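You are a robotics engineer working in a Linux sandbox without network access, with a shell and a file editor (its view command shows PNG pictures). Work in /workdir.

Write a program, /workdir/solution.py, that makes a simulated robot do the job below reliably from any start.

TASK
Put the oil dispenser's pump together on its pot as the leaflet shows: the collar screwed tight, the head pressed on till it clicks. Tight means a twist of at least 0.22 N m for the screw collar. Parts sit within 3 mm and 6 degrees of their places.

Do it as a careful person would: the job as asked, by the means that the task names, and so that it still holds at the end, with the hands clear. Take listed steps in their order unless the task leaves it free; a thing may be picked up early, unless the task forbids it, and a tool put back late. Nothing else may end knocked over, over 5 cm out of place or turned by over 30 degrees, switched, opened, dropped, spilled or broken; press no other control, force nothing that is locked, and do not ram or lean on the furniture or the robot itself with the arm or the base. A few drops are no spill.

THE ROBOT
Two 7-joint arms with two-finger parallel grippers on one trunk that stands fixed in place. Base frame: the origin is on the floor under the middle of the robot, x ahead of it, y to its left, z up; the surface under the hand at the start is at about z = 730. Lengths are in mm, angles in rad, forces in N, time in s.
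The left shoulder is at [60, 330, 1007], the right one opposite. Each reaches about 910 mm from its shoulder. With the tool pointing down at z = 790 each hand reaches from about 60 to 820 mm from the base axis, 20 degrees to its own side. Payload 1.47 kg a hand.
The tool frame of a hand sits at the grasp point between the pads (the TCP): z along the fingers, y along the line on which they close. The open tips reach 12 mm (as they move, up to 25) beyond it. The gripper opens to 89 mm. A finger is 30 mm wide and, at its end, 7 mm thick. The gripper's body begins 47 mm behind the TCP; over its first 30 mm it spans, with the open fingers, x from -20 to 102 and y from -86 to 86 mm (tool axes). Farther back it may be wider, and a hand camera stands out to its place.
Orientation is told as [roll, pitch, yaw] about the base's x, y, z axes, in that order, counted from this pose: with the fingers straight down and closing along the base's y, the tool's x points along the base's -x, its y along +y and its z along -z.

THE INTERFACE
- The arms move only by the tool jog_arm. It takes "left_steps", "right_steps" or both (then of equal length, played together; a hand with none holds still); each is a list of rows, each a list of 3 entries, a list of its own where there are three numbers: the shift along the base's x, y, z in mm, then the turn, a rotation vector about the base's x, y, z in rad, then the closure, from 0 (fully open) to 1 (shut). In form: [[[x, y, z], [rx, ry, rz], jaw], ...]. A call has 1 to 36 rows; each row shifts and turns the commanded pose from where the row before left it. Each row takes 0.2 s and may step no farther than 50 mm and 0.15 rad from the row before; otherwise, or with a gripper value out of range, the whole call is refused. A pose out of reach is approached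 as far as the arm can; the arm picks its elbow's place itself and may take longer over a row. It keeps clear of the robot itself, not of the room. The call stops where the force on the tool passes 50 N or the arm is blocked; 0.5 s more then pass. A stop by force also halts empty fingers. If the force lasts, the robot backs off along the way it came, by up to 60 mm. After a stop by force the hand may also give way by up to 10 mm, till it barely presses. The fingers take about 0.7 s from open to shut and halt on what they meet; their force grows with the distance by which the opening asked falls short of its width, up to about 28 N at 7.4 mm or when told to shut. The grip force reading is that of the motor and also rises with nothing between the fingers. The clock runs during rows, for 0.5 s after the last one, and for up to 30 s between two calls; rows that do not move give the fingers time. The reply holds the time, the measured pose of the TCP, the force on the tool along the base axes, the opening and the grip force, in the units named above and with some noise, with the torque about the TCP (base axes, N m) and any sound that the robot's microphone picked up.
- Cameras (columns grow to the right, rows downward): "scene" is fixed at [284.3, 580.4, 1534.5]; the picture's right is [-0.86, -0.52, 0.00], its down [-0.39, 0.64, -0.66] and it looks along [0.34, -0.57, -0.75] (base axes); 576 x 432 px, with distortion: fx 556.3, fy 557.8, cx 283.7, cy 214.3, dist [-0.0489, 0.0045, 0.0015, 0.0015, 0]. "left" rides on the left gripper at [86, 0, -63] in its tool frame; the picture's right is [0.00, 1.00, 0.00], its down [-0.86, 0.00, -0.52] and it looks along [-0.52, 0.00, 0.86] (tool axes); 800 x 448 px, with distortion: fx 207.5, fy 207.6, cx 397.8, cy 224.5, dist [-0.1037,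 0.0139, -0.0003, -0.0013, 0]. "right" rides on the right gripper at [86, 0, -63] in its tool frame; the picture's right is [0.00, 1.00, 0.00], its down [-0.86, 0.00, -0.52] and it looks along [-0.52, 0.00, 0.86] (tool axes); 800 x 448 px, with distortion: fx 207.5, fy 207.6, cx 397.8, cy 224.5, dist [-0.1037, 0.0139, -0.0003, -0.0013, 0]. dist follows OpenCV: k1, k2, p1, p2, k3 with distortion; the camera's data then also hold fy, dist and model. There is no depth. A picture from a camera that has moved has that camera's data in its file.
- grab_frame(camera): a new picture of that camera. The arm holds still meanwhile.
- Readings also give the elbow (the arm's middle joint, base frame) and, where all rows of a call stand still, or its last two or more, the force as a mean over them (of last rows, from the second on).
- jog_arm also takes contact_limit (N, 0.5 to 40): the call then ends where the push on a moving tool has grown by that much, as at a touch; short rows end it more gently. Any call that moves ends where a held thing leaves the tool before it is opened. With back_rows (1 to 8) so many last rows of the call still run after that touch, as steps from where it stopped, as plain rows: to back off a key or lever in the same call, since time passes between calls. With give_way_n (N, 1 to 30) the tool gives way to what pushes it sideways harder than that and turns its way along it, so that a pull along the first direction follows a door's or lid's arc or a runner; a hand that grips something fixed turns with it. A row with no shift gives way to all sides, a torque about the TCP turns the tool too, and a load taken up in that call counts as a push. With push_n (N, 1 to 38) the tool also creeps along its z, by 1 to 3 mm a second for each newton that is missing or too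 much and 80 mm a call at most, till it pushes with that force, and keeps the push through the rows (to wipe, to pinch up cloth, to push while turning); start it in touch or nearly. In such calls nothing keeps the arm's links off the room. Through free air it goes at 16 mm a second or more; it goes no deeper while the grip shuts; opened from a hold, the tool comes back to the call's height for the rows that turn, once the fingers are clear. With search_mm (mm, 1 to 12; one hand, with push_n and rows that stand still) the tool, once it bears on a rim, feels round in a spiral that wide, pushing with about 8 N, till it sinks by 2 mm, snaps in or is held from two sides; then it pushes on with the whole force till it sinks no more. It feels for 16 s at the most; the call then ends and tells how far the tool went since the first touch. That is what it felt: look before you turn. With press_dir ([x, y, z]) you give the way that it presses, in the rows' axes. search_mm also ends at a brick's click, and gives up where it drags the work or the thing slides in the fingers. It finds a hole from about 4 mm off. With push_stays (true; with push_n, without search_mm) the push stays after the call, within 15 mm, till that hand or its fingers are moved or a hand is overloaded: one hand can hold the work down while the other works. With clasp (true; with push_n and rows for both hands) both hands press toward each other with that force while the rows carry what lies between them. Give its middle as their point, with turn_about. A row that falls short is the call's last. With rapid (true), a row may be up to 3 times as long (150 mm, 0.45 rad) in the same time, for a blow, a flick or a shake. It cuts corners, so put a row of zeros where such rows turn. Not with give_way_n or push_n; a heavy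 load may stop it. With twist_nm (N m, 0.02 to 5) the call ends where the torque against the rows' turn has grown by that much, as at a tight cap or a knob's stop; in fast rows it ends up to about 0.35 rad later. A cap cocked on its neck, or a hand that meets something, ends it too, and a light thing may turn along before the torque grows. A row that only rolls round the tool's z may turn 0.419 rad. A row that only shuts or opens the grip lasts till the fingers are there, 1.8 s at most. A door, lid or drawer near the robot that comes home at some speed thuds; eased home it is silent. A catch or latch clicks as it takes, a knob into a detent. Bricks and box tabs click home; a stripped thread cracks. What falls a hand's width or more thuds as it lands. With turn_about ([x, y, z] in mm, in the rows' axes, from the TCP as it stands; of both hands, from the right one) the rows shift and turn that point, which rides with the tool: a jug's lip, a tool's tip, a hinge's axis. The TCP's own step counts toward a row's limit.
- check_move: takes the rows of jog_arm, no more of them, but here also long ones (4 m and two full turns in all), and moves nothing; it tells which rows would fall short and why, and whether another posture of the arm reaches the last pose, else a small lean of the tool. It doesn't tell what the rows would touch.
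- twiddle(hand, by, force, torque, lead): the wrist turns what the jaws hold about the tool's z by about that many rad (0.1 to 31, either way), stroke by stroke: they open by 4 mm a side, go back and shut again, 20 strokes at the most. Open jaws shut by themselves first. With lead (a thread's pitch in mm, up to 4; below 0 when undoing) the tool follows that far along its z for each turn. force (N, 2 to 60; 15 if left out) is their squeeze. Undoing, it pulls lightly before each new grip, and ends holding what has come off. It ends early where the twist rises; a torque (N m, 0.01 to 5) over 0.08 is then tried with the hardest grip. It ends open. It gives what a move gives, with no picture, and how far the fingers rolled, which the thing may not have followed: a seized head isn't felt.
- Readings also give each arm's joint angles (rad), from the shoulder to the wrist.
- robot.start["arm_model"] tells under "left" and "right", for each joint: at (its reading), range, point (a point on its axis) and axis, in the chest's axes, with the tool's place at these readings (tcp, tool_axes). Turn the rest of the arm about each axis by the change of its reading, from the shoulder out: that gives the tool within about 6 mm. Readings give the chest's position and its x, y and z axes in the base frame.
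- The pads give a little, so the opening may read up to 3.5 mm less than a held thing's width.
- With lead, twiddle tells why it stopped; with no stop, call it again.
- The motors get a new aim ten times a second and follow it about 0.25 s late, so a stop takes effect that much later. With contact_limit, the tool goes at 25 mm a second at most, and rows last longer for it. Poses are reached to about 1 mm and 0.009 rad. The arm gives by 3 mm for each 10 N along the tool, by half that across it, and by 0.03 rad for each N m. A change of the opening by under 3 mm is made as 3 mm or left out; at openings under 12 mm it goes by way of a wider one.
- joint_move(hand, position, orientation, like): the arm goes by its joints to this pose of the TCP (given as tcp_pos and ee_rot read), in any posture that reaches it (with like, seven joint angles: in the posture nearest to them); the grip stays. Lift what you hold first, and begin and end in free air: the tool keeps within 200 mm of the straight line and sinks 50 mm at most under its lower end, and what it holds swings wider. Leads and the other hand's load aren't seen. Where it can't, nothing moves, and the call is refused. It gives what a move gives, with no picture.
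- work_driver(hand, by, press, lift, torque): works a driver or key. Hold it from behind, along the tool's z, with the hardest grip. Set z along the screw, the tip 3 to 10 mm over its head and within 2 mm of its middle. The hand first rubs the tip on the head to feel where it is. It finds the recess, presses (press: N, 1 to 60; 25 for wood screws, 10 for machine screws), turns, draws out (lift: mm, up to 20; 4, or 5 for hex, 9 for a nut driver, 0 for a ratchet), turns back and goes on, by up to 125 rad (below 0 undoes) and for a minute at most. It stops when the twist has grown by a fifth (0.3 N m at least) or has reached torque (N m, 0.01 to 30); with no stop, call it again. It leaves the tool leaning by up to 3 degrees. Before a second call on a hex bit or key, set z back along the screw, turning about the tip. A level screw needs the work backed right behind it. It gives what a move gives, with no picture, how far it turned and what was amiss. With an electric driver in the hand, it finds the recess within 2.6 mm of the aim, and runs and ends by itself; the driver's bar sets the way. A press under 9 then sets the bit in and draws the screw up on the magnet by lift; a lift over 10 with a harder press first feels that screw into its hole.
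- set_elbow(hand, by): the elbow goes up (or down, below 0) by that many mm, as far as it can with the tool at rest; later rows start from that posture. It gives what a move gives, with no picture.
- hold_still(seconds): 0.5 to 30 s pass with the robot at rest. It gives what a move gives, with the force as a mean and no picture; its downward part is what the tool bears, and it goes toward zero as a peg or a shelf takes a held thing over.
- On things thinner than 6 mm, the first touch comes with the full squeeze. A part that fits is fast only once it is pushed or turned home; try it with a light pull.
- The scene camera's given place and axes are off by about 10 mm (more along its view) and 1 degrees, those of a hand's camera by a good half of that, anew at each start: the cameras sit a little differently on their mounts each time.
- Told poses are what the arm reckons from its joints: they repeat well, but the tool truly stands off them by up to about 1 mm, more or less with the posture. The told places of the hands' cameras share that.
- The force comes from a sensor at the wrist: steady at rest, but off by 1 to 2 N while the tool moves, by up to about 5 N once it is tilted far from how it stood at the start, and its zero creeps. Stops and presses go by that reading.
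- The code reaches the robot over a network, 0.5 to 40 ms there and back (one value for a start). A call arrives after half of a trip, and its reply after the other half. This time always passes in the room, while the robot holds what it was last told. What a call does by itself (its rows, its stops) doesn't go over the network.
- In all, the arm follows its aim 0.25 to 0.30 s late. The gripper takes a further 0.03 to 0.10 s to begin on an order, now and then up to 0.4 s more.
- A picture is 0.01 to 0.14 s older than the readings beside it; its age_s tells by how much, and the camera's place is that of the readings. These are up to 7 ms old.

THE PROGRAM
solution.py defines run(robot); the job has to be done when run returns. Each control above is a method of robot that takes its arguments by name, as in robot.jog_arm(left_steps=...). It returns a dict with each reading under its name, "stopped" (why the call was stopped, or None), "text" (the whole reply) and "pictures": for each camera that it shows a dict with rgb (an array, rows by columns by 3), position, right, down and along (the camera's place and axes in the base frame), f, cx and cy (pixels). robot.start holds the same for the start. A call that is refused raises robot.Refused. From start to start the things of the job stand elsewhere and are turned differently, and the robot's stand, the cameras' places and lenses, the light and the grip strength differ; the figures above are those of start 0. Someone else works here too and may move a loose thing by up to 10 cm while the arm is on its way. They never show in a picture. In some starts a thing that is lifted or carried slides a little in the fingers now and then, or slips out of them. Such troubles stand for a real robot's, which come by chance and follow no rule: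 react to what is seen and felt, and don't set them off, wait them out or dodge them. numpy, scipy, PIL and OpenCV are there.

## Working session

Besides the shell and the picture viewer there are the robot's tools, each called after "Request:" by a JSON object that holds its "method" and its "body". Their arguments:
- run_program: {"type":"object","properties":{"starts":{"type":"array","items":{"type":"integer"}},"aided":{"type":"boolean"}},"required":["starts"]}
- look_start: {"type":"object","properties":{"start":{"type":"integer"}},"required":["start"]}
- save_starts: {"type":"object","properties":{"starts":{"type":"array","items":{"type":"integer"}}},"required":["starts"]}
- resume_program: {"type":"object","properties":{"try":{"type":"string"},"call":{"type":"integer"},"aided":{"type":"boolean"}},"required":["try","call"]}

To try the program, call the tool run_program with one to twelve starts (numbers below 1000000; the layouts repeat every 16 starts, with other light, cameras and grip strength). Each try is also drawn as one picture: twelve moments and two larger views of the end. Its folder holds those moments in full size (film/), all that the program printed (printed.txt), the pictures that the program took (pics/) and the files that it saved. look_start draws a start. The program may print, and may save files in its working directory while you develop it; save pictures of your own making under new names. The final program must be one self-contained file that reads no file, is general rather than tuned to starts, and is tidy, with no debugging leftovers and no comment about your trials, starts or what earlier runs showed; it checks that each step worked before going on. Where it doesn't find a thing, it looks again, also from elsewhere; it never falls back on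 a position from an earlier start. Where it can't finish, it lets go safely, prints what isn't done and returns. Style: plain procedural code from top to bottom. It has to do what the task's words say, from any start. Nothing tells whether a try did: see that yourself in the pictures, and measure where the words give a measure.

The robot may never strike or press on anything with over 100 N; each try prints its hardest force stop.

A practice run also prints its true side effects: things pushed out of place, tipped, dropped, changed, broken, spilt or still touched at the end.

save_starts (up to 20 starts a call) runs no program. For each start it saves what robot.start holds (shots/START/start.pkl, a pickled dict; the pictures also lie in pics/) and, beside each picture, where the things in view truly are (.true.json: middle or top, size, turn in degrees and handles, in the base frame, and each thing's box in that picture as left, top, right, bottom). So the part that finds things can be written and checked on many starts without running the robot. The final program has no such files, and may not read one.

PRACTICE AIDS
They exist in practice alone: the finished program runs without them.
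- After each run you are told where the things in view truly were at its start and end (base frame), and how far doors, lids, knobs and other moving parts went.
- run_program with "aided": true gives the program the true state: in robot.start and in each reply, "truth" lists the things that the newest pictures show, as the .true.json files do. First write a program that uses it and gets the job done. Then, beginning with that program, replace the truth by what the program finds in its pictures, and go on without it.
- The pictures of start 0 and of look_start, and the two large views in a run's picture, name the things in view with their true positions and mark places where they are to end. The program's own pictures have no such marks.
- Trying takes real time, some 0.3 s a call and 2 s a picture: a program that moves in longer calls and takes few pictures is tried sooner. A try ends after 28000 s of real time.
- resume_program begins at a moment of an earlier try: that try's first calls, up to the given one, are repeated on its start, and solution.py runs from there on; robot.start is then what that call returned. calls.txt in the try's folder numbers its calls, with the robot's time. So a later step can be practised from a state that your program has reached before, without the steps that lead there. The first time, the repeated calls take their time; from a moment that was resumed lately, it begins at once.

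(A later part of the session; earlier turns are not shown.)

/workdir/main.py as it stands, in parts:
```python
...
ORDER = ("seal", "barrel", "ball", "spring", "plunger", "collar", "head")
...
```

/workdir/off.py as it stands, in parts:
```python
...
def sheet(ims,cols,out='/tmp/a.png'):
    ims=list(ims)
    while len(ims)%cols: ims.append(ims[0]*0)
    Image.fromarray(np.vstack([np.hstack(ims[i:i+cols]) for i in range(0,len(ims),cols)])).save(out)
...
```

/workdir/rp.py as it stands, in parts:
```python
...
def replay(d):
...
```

```bash
cd /workdir && cat harness.py devsol.py lg.sh rp.py inhand.py && ls runs && nproc && free -g
```

```text
import builtins, pickle, time, os, numpy as np
np.set_printoptions(precision=2, suppress=True, linewidth=250, legacy='1.25')
NAMES={'seal':'neck seal','barrel':'pump barrel','ball':'valve ball','spring':'pump spring','plunger':'pump plunger','collar':'screw collar','head':'pump head','pot':'dispenser pot'}
H={'T':{},'n':0,'pics':[],'seen':set(),'time':{}}
def log(*a):
    with open('log.txt','a') as f: print(*a,file=f)
def fmt(v):
    if isinstance(v,(float,np.floating)): return '%.2f'%v
    if isinstance(v,(tuple,list)): return '('+' '.join(fmt(x) for x in v)+')'
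    return str(v)
def true_foot(n):
    t=H['T'].get(NAMES[n])
    if t is None: return None
    c=np.array(t['centre'],float);c[2]=t['foot_top_z'][0]
    if n=='head': a=np.radians(t['yaw']);c=c+27*np.array([-np.sin(a),np.cos(a),0])
    return c
def extra(r):
    return [l[:230] for l in r['text'].split('\n') if l and not l.startswith(('left_','right_','chest','t:','left joints','right joints','taken','truth'))]
def note(*a,true=None,hand=None,held=None,look=False):
    import motion; S=motion.STATE
    s='#%d '%H['n']+' '.join(fmt(x) for x in a)
    if look and hand:
        import main; main.snap(hand)
    if hand:
        r=S['reply']; s+=' | %s F%s T%s op%.1f'%(hand[0],np.array(r[hand+'_contact_force']),np.array(r[hand+'_ft_torque']),r[hand+'_opening'])
    n=true or held
    if n and true_foot(n) is not None:
        t=H['T'][NAMES[n]]; s+=' | TRUE%s %s yaw %d tilt %d'%('' if NAMES[n] in H['seen'] else '(old)',true_foot(n),t['yaw'],t['tilt'])
        if held and S.get('held') is not None:
            tcp,ax=motion.tool_frame(hand); s+=' inhand err %s'%((true_foot(n)-tcp)@ax-S['held'])
    log(s)
builtins.note=note
class Wrap:
    def __init__(s,robot): s.r=robot; s.start=robot.start; s.Refused=robot.Refused; s.upd(robot.start)
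    def upd(s,r):
        if r.get('pictures') and 'truth' in r:
            H['seen']={t['name'] for t in r['truth']}
            for t in r['truth']:
                o=H['T'].get(t['name'])
                if o and 'bottle' not in t['name'] and 'leaflet' not in t['name'] and np.linalg.norm(np.array(o['centre'])-t['centre'])>8 and t['foot_top_z'][0]<740: log('#%d   MOVED'%H['n'],t['name'],o['centre'],'->',t['centre'],'tilt',t['tilt'])
                H['T'][t['name']]=t
    def __getattr__(s,name):
        def call(**k):
            t0=time.time(); r=getattr(s.r,name)(**k); H['n']+=1; s.upd(r); H['time'][name]=H['time'].get(name,0)+time.time()-t0
            if 'left_tcp_pos' in r:
                h=k.get('hand') or ('left' if 'left_steps' in k else 'right')
                with open('joints.txt','a') as f: print(H['n'],h[0],np.array(r[h+'_tcp_pos']).round(),np.array(r[h+'_ee_rot']),np.array(r[h+'_joint angles']),np.array(r[h+'_elbow']).round(),file=f)
            if name=='grab_frame':
                import motion; S=motion.STATE; h=k['camera']
                H['pics'].append(dict({a:b for a,b in r['pictures'][h].items() if a!='rgb'},call=H['n'],hand=h,tcp=S['reply'][h+'_tcp_pos'],opening=S['reply'][h+'_opening'],T=dict(H['T']),held=S.get('held'),upright=S.get('upright'),loose=list(S['loose'])))
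            else:
                e=[x for x in extra(r) if 'changed by as much' not in x and not (name=='set_elbow' and 'out of reach' in x)]
                if e: log('#%d   %s t=%.0f'%(H['n'],name,r.get('t',0)),e)
            return r
        return call
def go(robot):
    import main, motion, traceback
    t=time.time()
    try: main.run(Wrap(robot))
    except Exception: log(traceback.format_exc()); raise
    finally:
        S=motion.STATE
        log('END calls',H['n'],'pics',len(H['pics']),'real %.0f'%(time.time()-t),'sim',S['reply'].get('t'),{k:int(v) for k,v in H['time'].items()},'cpu %.0f'%time.process_time())
        pickle.dump({'pics':H['pics'],'state':{k:v for k,v in S.items() if k not in('robot','reply','last')}},open('meta.pkl','wb'))
import sys; sys.path.insert(0,"/workdir")
import harness
def run(robot): harness.go(robot)
d=${2:-$(ls -d /workdir/runs/* | tail -1)}; grep -E "${1:-.}" $d/log.txt | sed 's/q7 [-0-9.]*//; s/the force on the tool changed by as much as was asked; the commanded pose/TOUCH/; s/, / /g' | cut -c1-${W:-260}
from off import *
import harness, main, glob, os
from main import *
harness.log=print
def replay(d):
    if not os.path.isdir(d): d=sorted(glob.glob(f'/workdir/runs/{d}*'))[-1]
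    m=pickle.load(open(d+'/meta.pkl','rb')); STATE.clear(); STATE.update(m['state']); STATE['gaps']={h:[] for h in SIDE}
    files=sorted(f for f in glob.glob(d+'/pics/*.png') if not os.path.basename(f).startswith('000'))
    P={}
    assert len(files)==len(m['pics']),(len(files),len(m['pics']))
    class L(dict):
        def __missing__(s,k):
            p,f=P[k]; p=dict(p,rgb=np.array(Image.open(f))[...,:3]); s[k]=develop(p); return s[k]
    for p,f in zip(m['pics'],files): P[p['call']]=(register(p,p['hand'],np.array(p['tcp']),p['opening']),f)
    out=L(); out.meta={k:v[0] for k,v in P.items()}
    return out
def crop(p,point,w=160,size=320,gain=None):
    c=np.clip(project(p,point),0,[799,447]); im=cv2.getRectSubPix(p['rgb'],(w,w),(float(c[0]),float(c[1])))
    im=cv2.resize(im,(size,size),interpolation=cv2.INTER_CUBIC)
    return np.ascontiguousarray((255*np.clip(im*(gain or 90/max(im.mean(),1))/255,0,1)**0.8).astype(np.uint8)[::-1,::-1])
import sys,re,glob
for d in sorted(glob.glob('/workdir/runs/'+sys.argv[1]+'*')):
    out=[]
    for l in open(d+'/log.txt'):
        m=re.search(r'^#\d+ (gripped (\w+)|lifted|carried).*tilt (\d+) inhand err \[(.*)\]',l)
        if m:
            e=[float(v) for v in m.group(4).split()]
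            if m.group(2): out.append('\n  %-8s'%m.group(2))
            out.append('(%4.1f %4.1f %4.1f t%s)'%(*e,m.group(3)))
    print(d[-12:],' '.join(out))
002_start1
003_start11
004_start11
005_start1
005_start8
005_start9
006_start1
007_start1
008_start1
009_start1
010_start1
011_start1
012_start1
013_start1
014_start1
015_start16
015_start19
015_start22
015_start23
015_start25
015_start28
015_start29
015_start4
016_start4
017_start16
017_start19
017_start22
017_start23
017_start25
017_start28
017_start29
018_start32
019_start32
020_start32
021_start33
021_start34
021_start35
021_start36
021_start37
021_start38
022_start35
023_start39
023_start40
023_start41
023_start42
023_start43
023_start44
023_start45
023_start46
023_start47
023_start51
023_start53
023_start54
2
               total        used        free      shared  buff/cache   available
Mem:               3           0           3           0           0           3
Swap:              0           0           0
```

```bash
cd /workdir && echo 42; W=230 ./lg.sh "spring|MOVED" runs/023_start42 | tail -30; echo 46; tail -8 runs/023_start46/log.txt | cut -c1-200; ls runs/023_start46; cat runs/023_start46/printed.txt | tail -5; tail -3 runs/023_start46/calls.txt | cut -c1-200
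```

```text
42
#74 find spring (([736. -10. 730.] 0.72) ([ 541. -166.  730.] 0.36))
#74 mapped spring [734.11  -9.64 730.  ] | TRUE [734. -10. 730.] yaw 136 tilt 0
#199 find spring (([724.  -4. 730.] 0.39) ([ 820. -310.  730.] 0.35))
#276 find spring (([736. -10. 730.] 0.45) ([ 823. -310.  730.] 0.34))
#308 find spring (([724.  -4. 730.] 0.42) ([ 823. -310.  730.] 0.35))
#340 find spring (([727. -10. 730.] 0.41) ([ 823. -310.  730.] 0.36))
#374 find spring (([724.  -4. 730.] 0.41) ([ 823. -310.  730.] 0.36))
46
#71 find seal (([679.  77. 730.] 0.93) ([ 658. -373.  730.] 0.27))
#71 mapped seal [678.35  77.24 730.  ] | TRUE [678.  77. 730.] yaw -129 tilt 0
#71 find barrel (([616. 347. 730.] 0.96) ([ 796. -349.  730.] 0.52))
#71 mapped barrel [616.4  347.69 730.  ] | TRUE [616. 348. 730.] yaw -78 tilt 0
#71 find ball (([448. 158. 730.] 0.93) ([ 580. -280.  730.] 0.29))
#71 mapped ball [446.54 158.95 730.  ] | TRUE [448. 156. 730.] yaw -147 tilt 0
#71 find spring (([394. 212. 730.] 0.97) ([499. -13. 730.] 0.37))
#71 mapped spring [392.55 212.03 730.  ] | TRUE [392. 212. 730.] yaw 94 tilt 0
calls.txt
film
film.png
joints.txt
log.txt
pics
printed.txt
solution.py
69 86.3 s grab_frame
70 87.9 s jog_arm
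71 87.9 s grab_frame
```

```bash
cd /workdir && python inhand.py 02[13] | cut -c1-140 | awk '{print}' | head -130; cat off.py
```

```text
/021_start33 
  seal     ( 0.4 -0.6  0.4 t0) ( 0.6  0.3 -0.6 t0) ( 0.5  0.3  0.1 t0) ( 0.8 -0.0  0.6 t0) 
  barrel   (-0.1 -0.4  0.2 t0) (-0.2  0.2  0.2 t1) (-0.3  0.0  0.8 t0) (-0.1 -0.5  0.4 t0) 
  ball     ( 1.9  0.6  0.4 t0) ( 2.2  0.2  0.1 t1) ( 1.6 -0.1  1.0 t1) ( 2.3 -0.2  0.3 t2) 
  spring   (-1.1  1.1  0.2 t0) (-1.6  0.1  0.6 t1) (-1.3 -0.1 -0.1 t1) (-0.7  0.1  0.2 t1) 
  plunger  ( 0.2  0.9  0.3 t0) (-0.3  0.4  0.5 t0) ( 0.0 -0.0  0.7 t1) (-0.3  0.7  0.4 t0) 
  collar   (-0.5  0.5  0.7 t0) (-0.1  0.3  1.0 t0) (-0.1  0.3  0.7 t0) ( 0.5 -0.1  0.8 t0) 
  head     (-0.9  0.1  0.5 t0) (-1.1  0.5  0.2 t0) (-1.3 -0.1  0.5 t1) (-0.8 -0.3  1.0 t0)
/021_start34 
  seal     ( 0.2  0.5  0.5 t0) ( 0.7 -0.5  0.3 t0) ( 0.5  0.6  0.5 t0) ( 0.5 -0.2  0.3 t0) 
  barrel   (-1.0 -1.1  0.7 t0) (-1.4 -0.5  0.4 t0) (-1.1 -0.8  0.5 t1) (-1.2 -0.6  0.9 t1) 
  ball     ( 0.1  0.1  0.8 t0) (-0.0  1.1  1.4 t2) (-1.0  0.2  1.6 t2) (-1.0  0.0  1.7 t2) 
  spring   (-1.1 -0.2  0.6 t0) (-1.7 -0.9  0.6 t1) (-0.7 -0.7  0.2 t1) (-1.1 -0.7  0.5 t2) 
  plunger  (-1.4  0.1  0.5 t0) (-2.1 -0.1 -0.3 t0) (-1.5 -0.4  0.4 t0) (-1.5 -0.0  0.3 t0) 
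  collar   (-0.9  1.0 -0.1 t0) (-0.3 -0.1 -0.1 t0) (-0.3 -0.3 -0.1 t1) (-0.7 -0.3  0.0 t0) 
  head     (-0.5  0.4  0.6 t0) (-0.5 -0.0  0.6 t0) (-0.9 -0.4  0.5 t0) (-1.4 -0.3  0.8 t0)
/021_start35 
  seal     ( 0.2 -0.7 -0.2 t0) ( 0.7 -0.7 -0.1 t0) ( 0.7 -1.1 -5.5 t0) ( 0.6 -0.8 -5.3 t0) 
  barrel   ( 0.0  0.2  0.3 t0) (-0.8  0.5  0.6 t0) ( 0.3 -0.2  0.2 t1) (-1.0  0.2  0.1 t0)
/021_start36 
  seal     ( 0.1 -1.0  0.1 t0) (-0.1 -0.6 -0.1 t0) (-0.1 -0.1 -0.0 t0) (-0.1 -0.3  0.2 t0) 
  barrel   ( 0.4  0.3  0.4 t0) ( 0.2 -0.3 -0.3 t0) ( 0.8 -0.2 -0.2 t0) ( 0.4 -0.1 -0.2 t0) 
  ball     ( 1.3 -1.0  0.5 t0) ( 1.0  0.2  0.5 t1) ( 1.3 -0.1  1.0 t1) ( 1.7  0.1  1.2 t1) 
  spring   (-1.2 -0.3  0.2 t0) (-0.9 -0.2  0.1 t1) (-0.3 -0.2  0.4 t1) (-0.6 -0.6  0.4 t1) 
  plunger  (-0.5 -0.4  0.4 t0) (-0.7 -0.1  0.7 t1) (-1.2  0.5  2.3 t1) (-0.3 -0.3  4.8 t0) 
  collar   (-0.3 -0.3  0.2 t0) (-0.1  0.5 -0.2 t0) ( 0.4  0.2  0.0 t0) (-0.2 -0.3  0.3 t1) 
  head     (-1.5 -0.0  0.9 t0) (-1.0 -0.6  0.7 t0) (-1.3  0.0  1.7 t0) (-0.8  0.4  0.5 t0)
/021_start37 
  seal     ( 0.6  0.3  0.3 t0) ( 0.6 -0.3  0.1 t0) ( 0.2  0.1  0.3 t0) ( 0.8  0.2  0.6 t1)
/021_start38 
  seal     ( 0.4  0.6 -0.1 t0) ( 0.4 -0.1  0.2 t0) (-0.5 -0.4  0.1 t0) ( 0.3  0.5 -0.2 t0)
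/023_start39 
  seal     (-0.6  0.4 -0.1 t0) (-0.6  0.8  0.5 t0) (-1.1  0.6 -0.1 t0) (-0.4 -0.2  0.2 t1) (-0.9  0.0 -0.5 t0) 
  barrel   ( 0.1  0.1 -0.1 t1) ( 0.2  0.6  0.6 t1) (-0.3  0.4  0.5 t0) ( 0.1  0.1  6.2 t0) ( 0.6  0.0  6.0 t0) 
  ball     ( 2.3  1.1 -0.3 t0) ( 2.6  0.3 -0.2 t0) ( 1.6  0.2 -0.1 t0) ( 1.8  0.2 -1.3 t1) ( 2.2  0.2 -1.0 t0) 
  spring   (-0.3  0.2 -0.5 t1) (-0.1  0.7 -0.7 t1) (-0.8  0.4 -0.6 t1) (-0.4 -0.0 -0.3 t1) (-0.4  0.3 -0.1 t1) 
  plunger  (-0.4  0.2 -0.3 t0) (-0.4  0.7  0.2 t0)
/023_start40 
  seal     (-0.5 -1.0 -0.1 t0) (-1.0 -1.1 -0.4 t0) (-0.5 -0.2  0.1 t0) ( 0.1 -0.3 -0.5 t0) (-0.2 -0.1 -0.2 t1) 
  barrel   ( 0.7 -0.5 -0.1 t0) ( 0.1  0.4 -0.2 t0) ( 0.3  0.2 -0.1 t0) (-0.2 -0.2 -0.8 t0) ( 0.4 -0.2  0.1 t0) 
  ball     ( 1.3 -0.7 -0.3 t1) ( 1.8 -0.8  0.1 t1) ( 1.5 -1.0  0.2 t1) ( 1.7 -0.9 -0.4 t1) ( 1.4  0.0 -0.3 t1) 
  spring   ( 0.5  0.2 -0.6 t0) ( 0.7  0.0 -0.6 t0) (-0.0 -0.1 -0.7 t0) ( 0.1 -0.3 -0.2 t0) ( 0.1  0.3 -0.2 t0) 
  plunger  (-0.1 -0.1 -0.3 t1) ( 0.0  0.1 -0.3 t1) ( 0.2  0.5 -0.4 t1) (-0.4 -0.3  0.4 t1) ( 0.4  0.0 -0.4 t1) 
  collar   (-0.4 -0.8 -0.0 t0) (-0.3 -0.8  0.1 t0) (-0.5 -1.1  0.5 t0) (-0.4 -1.1  0.7 t0) (-0.5 -0.1  0.7 t0) 
  head     (-1.7  0.3 -0.1 t0) (-1.8  0.6  0.2 t0) (-1.5 -0.3  0.1 t0) (-2.1 -0.1  0.2 t1) (-2.1  0.3 -0.2 t0)
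/023_start41 
  seal     (-0.1  0.3  0.1 t0) ( 0.1  0.2 -0.3 t0) (-0.1  0.1 -0.1 t0) (-0.3  0.2 -0.1 t0) (-0.5  0.3  0.1 t0) 
  barrel   ( 0.1  0.6  0.1 t0) ( 0.9  0.5 -0.2 t0) ( 0.6  0.6  0.4 t0) ( 0.8 -0.2  1.0 t1) ( 0.3  0.4  0.0 t1) 
  ball     ( 0.8 -0.2 -0.0 t0) ( 0.2 -0.1  0.9 t0) ( 0.6 -0.4 -1.1 t0) ( 0.6 -0.7 -0.7 t0) ( 0.6  0.7 -1.5 t0) 
  spring   ( 0.4  0.6 -0.0 t1) ( 0.4 -0.3 -0.4 t1) (-0.5  0.3 -0.3 t1) (-0.7  0.1  0.1 t1) ( 0.1  0.3  0.3 t1) 
  plunger  (-0.4 -0.4  0.1 t1) (-0.2 -0.3 -0.2 t0) ( 0.2  0.4  0.3 t0) ( 0.0  0.1  0.1 t0) (-0.7  0.2 -0.0 t0) 
  collar   ( 0.5  0.3  0.0 t0) ( 0.5  0.1  0.1 t0) (-0.1 -0.1  0.4 t0) ( 0.7 -0.1 -0.1 t0) ( 0.6 -0.2  0.1 t0) 
  head     (-0.8  0.2  0.0 t0) ( 5.5 -0.9 42.3 t0) 
  head     ( 0.5 -0.3 -0.1 t0) ( 0.0 -0.6  0.1 t0) (-0.1 -0.2 -0.2 t0) (-0.0 -0.4 -0.1 t0) ( 0.2 -0.1 -0.1 t0)
/023_start42 
  seal     ( 0.1 -0.3  0.1 t0) ( 0.3 -0.3  0.3 t0) ( 0.1 -0.4  0.2 t0) (-0.4 -1.0 -0.4 t0) (-0.3 -0.4 -0.0 t0) 
  barrel   (-0.2 -0.1  0.2 t0) (-0.6 -0.7  0.0 t0) (-0.6 -0.5  0.1 t0) ( 0.1 -0.6 -0.2 t0) ( 0.1 -0.3  0.5 t0) 
  ball     ( 1.8 -0.1  0.2 t2) ( 2.2 -0.3  0.9 t2) ( 2.1 -0.7  0.1 t2) ( 1.3 -0.2  0.4 t1) ( 2.3  0.1  0.9 t2)
/023_start43 
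  seal     ( 0.3 -0.1 -0.1 t0) (-0.0  0.5 -0.2 t0) ( 0.3  0.0  0.2 t0) ( 1.0 -0.4  0.2 t0) (-0.0 -0.1  0.4 t0) 
  barrel   ( 0.1 -0.2 -0.7 t0) (-0.4  0.5 -0.6 t0) (-0.1 -0.1 -0.3 t0) (-0.5 -0.5 -0.3 t0) (-0.3  0.2 -0.2 t0) 
  ball     ( 1.7 -1.1 -0.7 t0) ( 0.7 -0.6 -0.5 t0) ( 0.9 -0.3 -0.7 t0) ( 1.3 -0.9 -0.7 t0) ( 1.4 -0.7 -0.1 t0) 
  spring   ( 1.1 -1.2 -0.8 t1) ( 1.4 -0.8 -0.6 t1) ( 1.4 -0.3 -1.1 t1) ( 0.9 -1.4 -0.8 t1) ( 1.6 -0.4 -1.1 t1)
/023_start44 
  seal     ( 0.3  0.1  0.2 t0) ( 0.9  0.1  0.2 t1) 
  seal     ( 1.0 -0.0  0.2 t0) ( 1.4 -0.5  0.8 t0) ( 1.7  0.4  0.6 t1) ( 1.0 -0.5  0.7 t0) ( 1.5 -0.5  0.9 t0) 
  barrel   (-0.0 -1.3  0.3 t0) ( 0.9 -0.9  0.9 t0) ( 0.1  0.1  1.0 t1) ( 0.6 -1.2  0.6 t0) ( 0.4 -0.3  0.5 t0) 
  ball     ( 1.6 -0.6 -0.2 t2) ( 1.9 -0.1 -0.3 t2)
/023_start45 
  seal     (-0.4  0.5  0.3 t0) ( 0.1  0.2  0.2 t0) (-0.5 -0.2  0.4 t0) (-0.7 -0.7  1.0 t1) (-0.3 -0.1  0.5 t0) 
  barrel   (-0.2  1.1 -0.0 t0) ( 0.6  0.9 -0.5 t0) ( 0.5  0.9  0.3 t1) ( 0.1  0.8  0.7 t1) ( 0.8 -0.1 -0.3 t1) 
  ball     ( 1.9 -0.5  0.8 t7) ( 2.2 -0.2  1.4 t7) ( 1.9 -0.1  1.4 t7) ( 2.0 -0.1  1.0 t6) ( 1.9 -0.3  0.5 t7) 
  spring   ( 0.6  0.1 -0.0 t1) ( 0.7  0.3  0.2 t1) ( 0.4  0.1  0.1 t1) ( 0.5  0.4  0.2 t0) ( 0.5  0.1 -0.4 t1) 
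  plunger  (-1.4  0.6 -0.1 t1) (-1.1  0.3 -0.3 t1) (-1.4  0.7 -0.4 t1) (-0.8 -0.1 -0.5 t1) (-1.4  1.0 -0.3 t0) 
  collar   ( 0.3  0.1  0.1 t0) ( 0.3  0.3  0.3 t0) (-0.3 -0.3  0.8 t1) ( 0.1  0.1  0.7 t0) ( 0.1 -0.0 -0.1 t0) 
  head     (-0.8  0.5 -0.1 t0) (-0.8  0.1  0.1 t0) (-0.3  0.4 -0.7 t0) (-0.4 -0.4  0.4 t0) (-0.6  0.4 -0.2 t0)
/023_start46 
/023_start47 
  seal     ( 0.7  0.3 -0.8 t0) ( 0.5  0.3 -1.1 t0) ( 0.2  0.5 -0.7 t0) (-0.4  0.3 -0.4 t0) (-0.2  0.9 -0.2 t0) 
  barrel   ( 0.5  1.0  0.0 t0) ( 0.3  0.6  0.4 t0) ( 0.2 -0.1  0.0 t0) (-0.6 -0.2  0.2 t1) ( 0.3  0.0  0.4 t1) 
  ball     ( 1.7 -0.1 -0.9 t2) ( 1.2  0.2 -0.8 t2) ( 1.4  0.5 -1.6 t2) ( 2.3  0.3 -1.6 t2) ( 1.4  0.5 -1.6 t2) 
  spring   ( 0.2 -0.5 -0.1 t0) ( 0.3 -0.1  0.1 t0) ( 0.7 -0.2  0.4 t0) ( 0.3 -0.9  0.3 t0) (-0.1  0.1  0.2 t0) 
  plunger  (-0.3 -0.3 -0.0 t1) (-0.6 -0.6  0.1 t1) (-0.2 -1.0  0.2 t1) (-0.2  0.1 -0.1 t1) ( 0.2  0.1 -0.3 t0) 
  collar   ( 0.5 -0.3 -0.3 t0) ( 0.7  0.1 -0.1 t0) ( 0.6  0.1 -0.3 t0) (-0.1 -0.5  0.1 t0) ( 0.6  0.1 -0.4 t0) 
  head     (-0.9  0.3 -0.1 t0) (-0.8 -0.1 24.7 t12) ( 0.3  1.1 36.8 t19) ( 0.8  1.1 36.1 t18) ( 0.4  0.6 35.8 t18)
/023_start51 
  seal     ( 0.3 -0.1 -0.1 t0) ( 0.2 -0.0 -0.5 t0) ( 0.5 -0.7 -0.0 t0) ( 0.3 -0.2 -0.0 t0) ( 0.7 -0.5 -0.1 t0) 
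  barrel   (-0.2 -0.2  0.3 t0) (-0.6 -1.1  1.2 t0) ( 0.3 -0.6  1.1 t0) ( 0.1 -0.5  0.7 t1) (-0.5 -0.3  1.0 t1) 
  ball     ( 0.0  0.2  0.1 t1) (-0.2  0.4 -0.2 t1) (-0.1  0.6  0.7 t1) ( 0.7  0.2  0.3 t1) ( 0.7  0.2 -0.5 t1) 
  spring   ( 0.0 -0.3  0.1 t1) ( 0.7 -0.4  0.6 t1) ( 0.8  0.1  0.1 t0) ( 0.6 -0.2 -0.5 t0) ( 0.1  0.4  0.5 t0) 
  plunger  (-0.1  0.5  0.1 t0) (-0.1 -0.0 -0.0 t0) ( 0.2  0.7  0.4 t0) ( 0.0 -0.0  0.3 t0) ( 0.4 -0.3 -0.3 t0) 
  collar   ( 0.0  0.1  0.4 t0) (-0.2 -0.1  0.6 t0) (-0.7  0.2  5.5 t1) (-0.2  0.1  5.5 t0) ( 0.3 -0.4  5.6 t1)
/023_start53 
  seal     ( 0.8 -0.1  0.1 t0) ( 0.3  0.2  0.3 t0) ( 1.1  0.6  0.0 t0) ( 0.5 -0.2  0.3 t0) ( 0.3 -0.1 -0.1 t0) 
  barrel   (-0.2 -0.2  0.2 t0) ( 0.1  0.7  0.1 t0) (-0.1  0.5  0.5 t1) ( 0.0  0.3  0.2 t0) ( 0.2  0.0  0.6 t0) 
  ball     (-1.5  0.3  0.3 t0) (-0.8 -0.1  0.4 t0) (-1.4  0.8  0.4 t0) (-1.5  0.6  0.4 t0) (-0.9 -0.4  0.6 t0) 
  spring   (-1.7  1.2  0.1 t1) (-1.9  1.1 -0.1 t1) (-0.3  0.3 -0.5 t1) (-0.9  0.4 -0.2 t1) (-0.3  0.7  0.5 t1) 
  plunger  ( 0.1 -0.0  0.1 t0) (-0.2  0.8  0.7 t0) (-0.5  0.9  0.8 t0) ( 0.4  0.6  0.7 t1) (-0.2  0.2 -0.0 t1) 
  collar   ( 1.1  0.7  0.0 t0) ( 0.3  0.1 -0.3 t0) ( 0.6  0.5  0.2 t0) ( 1.5  0.1 -0.2 t0) ( 0.5  0.6  0.7 t0) 
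  head     (-0.3 -0.4  0.2 t0) (-0.6  0.8  0.2 t0) (-0.8 -0.1  0.6 t0) (-1.4 -1.0  0.7 t1) (-0.9 -0.3  0.3 t0)
/023_start54 
  seal     ( 0.3  0.1 -0.4 t0) ( 0.6 -0.6 -0.9 t0) (-0.0 -0.8 -0.1 t0) ( 0.8 -0.7 -0.7 t0) ( 0.2 -0.5 -0.1 t0) 
  barrel   (-1.0 -0.5 -0.4 t0) (-0.4 -0.9 -0.1 t0) (-1.0  0.1  0.1 t0) (-0.9 -0.2  0.4 t0) ( 0.3 -0.0 -0.4 t0) 
  ball     ( 0.8  0.1  0.7 t4) ( 1.2 -0.3  0.1 t4) ( 0.8  0.0  0.3 t5) ( 1.3 -0.3  0.4 t5) ( 1.0 -0.3 -0.0 t4) 
  spring   ( 0.1  0.2 -0.6 t0) (-0.0  0.1 -0.7 t1) (-0.2  0.2 -0.2 t1) (-0.8 -0.0 -0.9 t1) (-0.6  0.0 -0.4 t1) 
  plunger  (-0.6 -0.6 -0.5 t1) (-1.3 -0.0 -0.6 t1) (-0.7 -0.9 -0.2 t0) (-0.5 -0.6 -0.3 t1) (-0.8 -0.6 -0.5 t1) 
  collar   ( 0.7 -0.0 -0.7 t0) ( 0.9  0.1 -1.3 t0) (-0.1 -0.4 -0.4 t0) ( 0.2 -0.3 -0.7 t0) ( 0.1 -0.1 -1.0 t0) 
  head     (-1.3  0.2 -0.4 t0) (-1.1  0.4 -0.6 t0) (-0.2 -0.1 -0.3 t0) (-0.9  0.4  0.0 t0) (-1.1  0.5 -0.3 t0)
import sys;sys.path.insert(0,'/workdir')
from vision import *
import pickle
from PIL import Image
STARTS=[4,16,19,22,23,25,28,29]
def load(s):
    d=pickle.load(open(f'/workdir/data/{s}.pkl','rb'))
    STATE['mount']={h:np.zeros(6) for h in SIDE}
    STATE['gaps']={h:[] for h in SIDE}
    for k in d: d[k]=[register(p,p['hand'],p['tcp'],p['opening']) for p in d[k]]
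    STATE['wood']={h:wood_colour([p for p in d['survey'] if p['hand']==h]) for h in SIDE}
    for k in d:
        for p in d[k]: develop(p)
    return d
def draw(p,shape,foot,turn=np.eye(3),w=100,size=400,mid=None):
    eye,_=viewpoint(p); l,n,_=outline(shape,(eye-foot)@turn); px=project(p,foot+l@turn.T)
    c=px.mean(0) if len(px) else project(p,foot)
    c=np.clip(c,0,[799,447])
    im=cv2.getRectSubPix(p['rgb'],(w,w),(float(c[0]),float(c[1])))
    im=cv2.resize(im,(size,size),interpolation=cv2.INTER_CUBIC);k=size/w
    im=np.clip(im*(110/max(im.mean(),1)),0,255).astype(np.uint8)
    for q in px:
        u=((q-c)+(w-1)/2+0.5)*k-0.5
        cv2.circle(im,(int(u[0]*16),int(u[1]*16)),14,(255,255,0),-1,cv2.LINE_AA,4)
    return im[::-1,::-1]
def sheet(ims,cols,out='/tmp/a.png'):
    ims=list(ims)
    while len(ims)%cols: ims.append(ims[0]*0)
    Image.fromarray(np.vstack([np.hstack(ims[i:i+cols]) for i in range(0,len(ims),cols)])).save(out)
def calibrated(s):
    d=load(s);M=pickle.load(open('/workdir/data/mounts.pk','rb'))
    for h in SIDE: STATE['mount'][h]=M[s,h]
    for k in d:
        for p in d[k]: develop(p)
    return d
NAMES={'seal':'neck seal','barrel':'pump barrel','ball':'valve ball','spring':'pump spring','plunger':'pump plunger','collar':'screw collar','head':'pump head','pot':'dispenser pot'}
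def true_foot(T,n):
    t=T[NAMES[n]];c=np.array(t['centre']);c[2]=t['foot_top_z'][0]
    if n=='head': a=np.radians(t['yaw']);c=c+27*np.array([-np.sin(a),np.cos(a),0])
    return c
np.set_printoptions(precision=2,suppress=True,linewidth=200)
```

```bash
cd /workdir && W=200 ./lg.sh "^#(1[4-9][0-9]|2[0-4][0-9]) " runs/023_start42 | grep -v -E "carried|peck" | head -40; echo; W=200 ./lg.sh "." runs/023_start43 | grep -A40 "plan spring" | grep -v carried | head -34
```

```text
#142 pot [623.68 -52.61 729.87] (0.73 0.77 0.78) | TRUE [623. -53. 730.] yaw -81 tilt 0
#151 put barrel True depth 17.1 | r F[ 0.5 -0.2  0.4] T[0.05 0.04 0.  ] op24.5 | TRUE [624. -53. 862.] yaw 57 tilt 0 inhand err [   0.28   -0.88 -114.77]
#158 pot [623.48 -52.42 729.91] (0.77 0.77) | TRUE [623. -53. 730.] yaw -81 tilt 0
#158 inspect barrel [ 0.87  0.03 17.74] [-0.01  0.    1.  ] support 0.32 | TRUE [624. -52. 747.] yaw 57 tilt 0
#158 plan ball (14.92 right -0.38 0.00 55.51 568.35)
#162 measure ball [ 465.56 -313.64  730.13] (([ 463.94 -315.43  730.13] 0.55)) support 0.51 True | TRUE [ 463. -314.  730.] yaw -143 tilt 0
#164 measure ball [ 465.25 -313.59  730.11] (([ 465.56 -314.64  730.13] 0.57)) support 0.45 True | TRUE [ 463. -314.  730.] yaw -143 tilt 0
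#166 measure ball [ 463.74 -315.63  730.14] (([ 461.25 -314.59  730.11] 0.51)) support 0.51 False | TRUE [ 463. -314.  730.] yaw -143 tilt 0
#199 find pot (([622. -52. 730.] 0.94) ([646. -40. 730.] 0.65))
#199 mapped pot [623.48 -52.6  730.  ] | TRUE [623. -53. 730.] yaw -81 tilt 0
#199 find ball (([ 463. -313.  730.] 0.84) ([ 658. -403.  730.] 0.40))
#199 mapped ball [ 461.14 -314.66  730.  ] | TRUE [ 463. -314.  730.] yaw -143 tilt 0
#199 find spring (([724.  -4. 730.] 0.39) ([ 820. -310.  730.] 0.35))
#199 find plunger (([619. 137. 736.] 0.82) ([ 694. -442.  736.] 0.25))
#199 mapped plunger [617.93 137.58 736.  ] | TRUE [618. 137. 736.] yaw -78 tilt 0
#199 find collar (([ 577. -262.  730.] 0.72) ([ 547. -181.  730.] 0.39))
#199 mapped collar [ 578.43 -261.32  730.  ] | TRUE [ 578. -261.  730.] yaw 22 tilt 0
#199 find head (([ 760. -250.  730.] 0.74) ([ 733. -247.  730.] 0.12))
#199 mapped head [ 758.4  -248.34  730.  ] | TRUE [ 758.41 -248.39  730.  ] yaw -78 tilt 0
#199 plan ball (14.92 right -0.38 0.00 55.28 568.30)
#204 measure ball [ 465.3  -311.64  730.13] (([ 466.14 -313.66  730.13] 0.55)) support 0.41 True | TRUE [ 463. -314.  730.] yaw -143 tilt 0
#207 measure ball [ 465.48 -311.04  730.14] (([ 464.3  -311.64  730.13] 0.66)) support 0.35 True | TRUE [ 463. -314.  730.] yaw -143 tilt 0
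#209 measure ball [ 464.79 -315.35  730.18] (([ 465.48 -317.04  730.14] 0.58)) support 0.51 True | TRUE [ 463. -314.  730.] yaw -143 tilt 0
#217 gripped ball [ 0.72  0.   27.02] | r F[-0.1 -0.4  0.3] T[ 0.05 -0.03  0.  ] op13.9 | TRUE [ 463. -315.  730.] yaw -143 tilt 2 inhand err [ 1.79 -0.08  0.19]
#219 lifted | r F[ 0.1 -0.1 -0.3] T[0.03 0.   0.  ] op13.9 | TRUE [ 462. -315.  779.] yaw -143 tilt 2 inhand err [ 2.25 -0.32  0.89]
#228 pot [623.37 -52.56 729.82] (0.77 0.69 0.75) | TRUE [623. -53. 730.] yaw -81 tilt 0
#228 barrel [ 0.02  0.1  17.35] support 0.37
#232 put ball True depth 126.8 | r F[ 0.3 -0.5 -0.1] T[0.07 0.03 0.01] op13.9 | TRUE [622. -52. 878.] yaw -125 tilt 2 inhand err [  1.45   0.95 -21.12]
#240 peer ball | TRUE [624. -53. 752.] yaw -125 tilt 22

#201 plan spring (14.92 left -0.30 0.00 73.16 535.94)
#206 measure spring [405.46  28.63 729.28] (([405.87  26.43 729.28] 0.79)) support 0.44 True | TRUE [404.  27. 730.] yaw 22 tilt 0
#208 measure spring [405.52  28.2  729.28] (([400.46  29.63 729.28] 0.72)) support 0.42 True | TRUE [404.  27. 730.] yaw 22 tilt 0
#210 measure spring [405.53  28.2  729.22] (([398.52  30.2  729.28] 0.61)) support 0.36 True | TRUE [404.  27. 730.] yaw 22 tilt 0
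#218 gripped spring [ 1.2   0.   64.18] | l F[-0.1  0.3  0.1] T[-0.05 -0.01  0.  ] op18.0 | TRUE [404.  27. 730.] yaw 22 tilt 1 inhand err [ 1.1  -1.22 -0.78]
#220 lifted | l F[-0.7  0.4  0.2] T[-0.06 -0.1  -0.01] op18.0 | TRUE [404.  28. 780.] yaw 22 tilt 1 inhand err [ 1.35 -0.78 -0.58]
#229 pot [596.94 101.18 729.22] (0.82 0.81 0.82) | TRUE [597. 100. 730.] yaw 2 tilt 0
#229 barrel [ 0.45  0.18 17.48] support 0.46
#233 peck depth 128.4 [ 0.29 -0.28  0.  ] | l F[-0.1  0.1  0.4] T[ 0.   -0.03  0.  ] op18.0
#236 peck depth 128.2 [0.77 0.75 0.  ] | l F[-0.1  0.3  0.2] T[-0.03 -0.05 -0.01] op18.0
#241 peck depth 128.1 [0.97 0.85 0.  ] | l F[-0.4  0.6  0.4] T[-0.06 -0.08  0.  ] op18.0
#246 peck depth 128.0 [-0.03  0.85  0.  ] | l F[0.  0.2 0.2] T[-0.01 -0.02 -0.01] op18.0
#249 peck depth 128.2 [-0.13 -0.15  0.  ] | l F[-0.3  0.2  0.3] T[-0.01 -0.06 -0.01] op18.0
#252 peck depth 128.0 [ 1.17 -0.55  0.  ] | l F[-0.1  0.   0.4] T[ 0.01 -0.03 -0.01] op18.0
#255 peck depth 127.9 [1.14 0.33 0.  ] | l F[-0.1  0.   0.1] T[ 0.01  0.01 -0.01] op18.0
#260 peck depth 128.2 [-0.06  1.73  0.  ] | l F[-0.2  0.2  0.5] T[ 0.   -0.01 -0.01] op18.0
#265 peck depth 127.9 [-1.13  1.05  0.  ] | l F[0.  0.  0.2] T[ 0.   -0.03 -0.01] op18.0
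#270 peck depth 128.0 [-0.03 -0.05  0.  ] | l F[0.  0.3 0.1] T[-0.03 -0.02 -0.01] op18.0
#275 peck depth 127.7 [-1.21  0.02  0.  ] | l F[0.  0.2 0.6] T[-0.02  0.   -0.01] op18.0
#278 peck depth 127.5 [-0.76 -0.87  0.  ] | l F[-0.3  0.3  0.7] T[-0.02  0.   -0.01] op18.0
#283 peck depth 127.8 [-0.21 -2.18  0.  ] | l F[-0.2  0.5  0.3] T[-0.09 -0.06 -0.01] op18.0
#286 peck depth 127.7 [ 1.69 -1.18  0.  ] | l F[-0.1  0.2  0.1] T[-0.05 -0.02 -0.01] op18.0
#288 peck depth 127.5 [ 1.69 -0.98  0.  ] | l F[-0.5  0.1  0. ] T[-0.02 -0.08 -0.01] op18.0
#291 peck depth 127.5 [2.17 0.05 0.  ] | l F[-0.2  0.2  0.4] T[-0.01 -0.05 -0.01] op18.0
#296 peck depth 127.3 [2.39 0.82 0.  ] | l F[0.5 0.2 0.2] T[-0.04  0.   -0.01] op18.0
#301 peck depth 127.4 [1.77 1.05 0.  ] | l F[0.  0.2 0.1] T[-0.01 -0.03 -0.01] op18.0
#306 peck depth 128.0 [0.69 2.32 0.  ] | l F[-0.5  0.2  0.2] T[-0.03 -0.11  0.  ] op18.0
#307 put spring False depth 129.1 | l F[-0.6  0.3 -0.4] T[-0.04 -0.08 -0.01] op18.0 | TRUE [595. 103. 859.] yaw 49 tilt 3 inhand err [ 2.78 -0.27 -0.59]
END calls 310 pics 68 real 1041 sim 451.6 {'jog_arm': 765 'set_elbow': 19 'grab_frame': 107} cpu 33
```

```bash
cd /workdir && W=220 ./lg.sh "." runs/023_start47 | grep -A60 "plan head" | grep -v -E "press head" | head -36; echo; W=200 ./lg.sh "." runs/023_start44 | grep -E "LOST|leaves|left the|thud|gripped|lifted|MOVED|find ball|plan ball|measure ball" | head -30
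```

```text
#378 plan head (14.89 left -0.10 0.00 51.49 549.98)
#384 measure head [424.45  45.54 729.97] (([423.35  47.18 729.98] 0.67)) support 0.70 True | TRUE [423.79  45.32 730.  ] yaw 111 tilt 0
#386 measure head [423.25  45.71 729.91] (([423.45  47.54 729.97] 0.83)) support 0.70 True | TRUE [423.79  45.32 730.  ] yaw 111 tilt 0
#388 measure head [422.9   45.54 729.85] (([423.25  47.71 729.91] 0.88)) support 0.66 True | TRUE [423.79  45.32 730.  ] yaw 111 tilt 0
#396 gripped head [ 0.45  0.   30.86] | l F[-0.5  0.3 -0.5] T[-0.05 -0.09  0.01] op30.0 | TRUE [423.79  45.32 730.  ] yaw 111 tilt 0 inhand err [-0.91  0.28 -0.15]
#398 lifted | l F[-0.1  0.5 -0.5] T[-0.06 -0.03  0.  ] op29.7 | TRUE [423.63  45.77 755.  ] yaw 110 tilt 12 inhand err [-0.77 -0.07 24.74]
#404 carried | l F[-0.1  0.6 -0.7] T[-0.09 -0.02  0.01] op29.7 | TRUE [601.67 100.78 884.  ] yaw -99 tilt 19 inhand err [ 0.32  1.1  36.75]
#406 carried | l F[ 0.   0.5 -0.6] T[-0.07 -0.03  0.  ] op29.7 | TRUE [550.67  26.78 885.  ] yaw -99 tilt 18 inhand err [ 0.78  1.15 36.14]
#408 carried | l F[-0.1  0.4 -0.7] T[-0.07 -0.03  0.  ] op29.7 | TRUE [589.67  57.78 885.  ] yaw -99 tilt 18 inhand err [ 0.43  0.61 35.75]
#408 pot [589.94  58.39 730.02] (0.84 0.76 0.80) | TRUE [590.  58. 730.] yaw -98 tilt 0
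#408 nib [ 0.53 -0.32 96.06] support 0.57
#412   jog_arm t=664 ['heard: snap']
#412 peck depth 173.3 [ 2.93 -1.4   0.  ] | l F[-2.5  1.5 -0.6] T[ 0.01  0.15 -0.01] op29.7
#417 peck depth 165.3 [1.04 0.26 0.  ] | l F[ 0.  -0.6  0. ] T[-0.08 -0.04  0.01] op29.7
#432 put head False depth 164.0 | l F[-10.9   3.3  39.4] T[-0.03  0.29  0.02] op30.0 | TRUE [591.67  56.78 889.  ] yaw -99 tilt 2 inhand err [-4.06  0.19  4.68]
#435   jog_arm t=692 ['heard: pop']
END calls 437 pics 104 real 1645 sim 696.5 {'jog_arm': 1094 'set_elbow': 32 'grab_frame': 115 'twiddle': 263} cpu 34

#73 find ball (([739. -22. 730.] 0.92) ([661.   5. 730.] 0.38))
#91 gripped seal [ 0.42 -0.   30.07] | r F[0.1 0.2 0. ] T[-0.02  0.02  0.01] op41.2 | TRUE [403. -54. 730.] yaw -36 tilt 0 inhand err [0.26 0.05 0.23]
#93 lifted | r F[ 0.3  0.2 -0.3] T[-0.02  0.05  0.  ] op41.2 | TRUE [402. -55. 780.] yaw -36 tilt 1 inhand err [0.88 0.1  0.24]
#95   jog_arm t=132 ['heard: thud' 'stopped in row 6 (right hand): the held thing left the tool; the commanded pose is now the measured one']
#96   MOVED neck seal [402.0 -55.0 786.0] -> [414.0 -77.0 741.0] tilt 19
#95 LOST seal | r F[ 0.3  0.3 -0.3] T[-0.04  0.05  0.  ] op8.0 | TRUE [414. -77. 726.] yaw -11 tilt 19
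#127 find ball (([739. -22. 730.] 0.85) ([ 604. -355.  730.] 0.41))
#142 gripped seal [-0.01  0.   30.39] | r F[0.  0.2 0.3] T[-0.04  0.    0.01] op41.2 | TRUE [410. -78. 730.] yaw -17 tilt 0 inhand err [ 1.04 -0.04  0.21]
#144 lifted | r F[0.3 0.2 0.1] T[-0.03  0.04  0.  ] op41.2 | TRUE [410. -78. 780.] yaw -17 tilt 0 inhand err [ 1.44 -0.46  0.81]
#191 gripped barrel [ -0.01  -0.   125.64] | r F[ 0.2  0.1 -0.2] T[-0.01  0.05  0.01] op24.5 | TRUE [410. 111. 730.] yaw -100 tilt 0 inhand err [-0.   -1.31  0.35]
#193 lifted | r F[ 0.2  0.3 -0.3] T[-0.03  0.04  0.01] op24.5 | TRUE [409. 110. 780.] yaw -100 tilt 0 inhand err [ 0.89 -0.95  0.86]
#218 plan ball (-13.56 right -5.30 0.26 -3.39 620.83)
#225 measure ball [740.07 -18.6  730.18] (([739.64 -20.52 730.17] 0.68)) support 0.35 True | TRUE [737. -22. 730.] yaw 50 tilt 0
#228 measure ball [739.32 -21.62 730.18] (([740.07 -20.6  730.18] 0.84)) support 0.42 True | TRUE [737. -22. 730.] yaw 50 tilt 0
#230 measure ball [739.2  -21.18 730.21] (([738.32 -18.62 730.18] 0.87)) support 0.48 True | TRUE [737. -22. 730.] yaw 50 tilt 0
#238 gripped ball [ 7.91  0.   30.27] | r F[1.  0.  0.9] T[-0.02  0.17  0.04] op14.0 | TRUE [739. -23. 730.] yaw 50 tilt 2 inhand err [ 1.63 -0.64 -0.21]
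#240 lifted | r F[ 0.9 -0.2  1.4] T[-0.03  0.17  0.03] op14.0 | TRUE [738. -23. 780.] yaw 50 tilt 2 inhand err [ 1.95 -0.14 -0.3 ]
#243   jog_arm t=359 ['heard: thud' 'stopped in row 6 (right hand): the held thing left the tool; the commanded pose is now the measured one']
#244   MOVED valve ball [738.0 -23.0 787.0] -> [687.0 13.0 737.0] tilt 141
#243 LOST ball | r F[ 0.9 -0.5  0.8] T[0.04 0.12 0.03] op0.0 | TRUE [687.  13. 726.] yaw -55 tilt 141
#279 find ball (([688.  14. 730.] 0.65) ([ 601. -355.  730.] 0.44))
#279 plan ball (-19.77 right -5.22 0.09 -11.89 625.04)
#286 measure ball [688.17  13.28 730.17] (([688.64  13.87 730.17] 0.32)) support 0.37 False | TRUE [687.  13. 726.] yaw -55 tilt 141
#321 find ball (([688.  14. 730.] 0.64) ([ 601. -355.  730.] 0.43))
#321 plan ball (-18.63 right -5.22 0.09 -10.96 624.76)
#328 measure ball [684.58  13.7  730.18] (([691.09  15.45 730.17] 0.35)) support 0.41 False | TRUE [687.  13. 726.] yaw -55 tilt 141
#363 find ball (([688.  14. 730.] 0.62) ([ 604. -355.  730.] 0.42))
#363 plan ball (-20.65 right -5.22 0.09 -12.64 624.79)
#369 measure ball [685.02  13.39 730.18] (([688.02  14.48 730.17] 0.32)) support 0.33 False | TRUE [687.  13. 726.] yaw -55 tilt 141
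#404 find ball (([688.  14. 730.] 0.64) ([ 601. -355.  730.] 0.38))
```

```bash
cd /workdir && cat > /tmp/v1.py <<'E'
from rp import *
ims=[]
for run in ('023_start47','023_start51'):
    P=replay(run)
    calls=sorted(P.meta)
    row1=[];row2=[]
    for name in ORDER:
        cs=[c for c in calls if P.meta[c]['held'] is not None and P.meta[c]['loose'][0]==name]
        for c,row in ((cs[1],row1),(cs[4],row2)):
            p=P[c]
            im=p['rgb'][90:330,320:480]
            im=cv2.resize(im,(240,360),interpolation=cv2.INTER_CUBIC)
            row.append((255*np.clip(im*(90/max(im.mean(),1))/255,0,1)**0.8).astype(np.uint8))
    ims+=row1+row2 if run.endswith('47') else row2
sheet(ims,7)
E
python /tmp/v1.py
```

```text
Traceback (most recent call last):
  File "/tmp/v1.py", line 9, in <module>
    for c,row in ((cs[1],row1),(cs[4],row2)):
                   ~~^^^
IndexError: list index out of range
```

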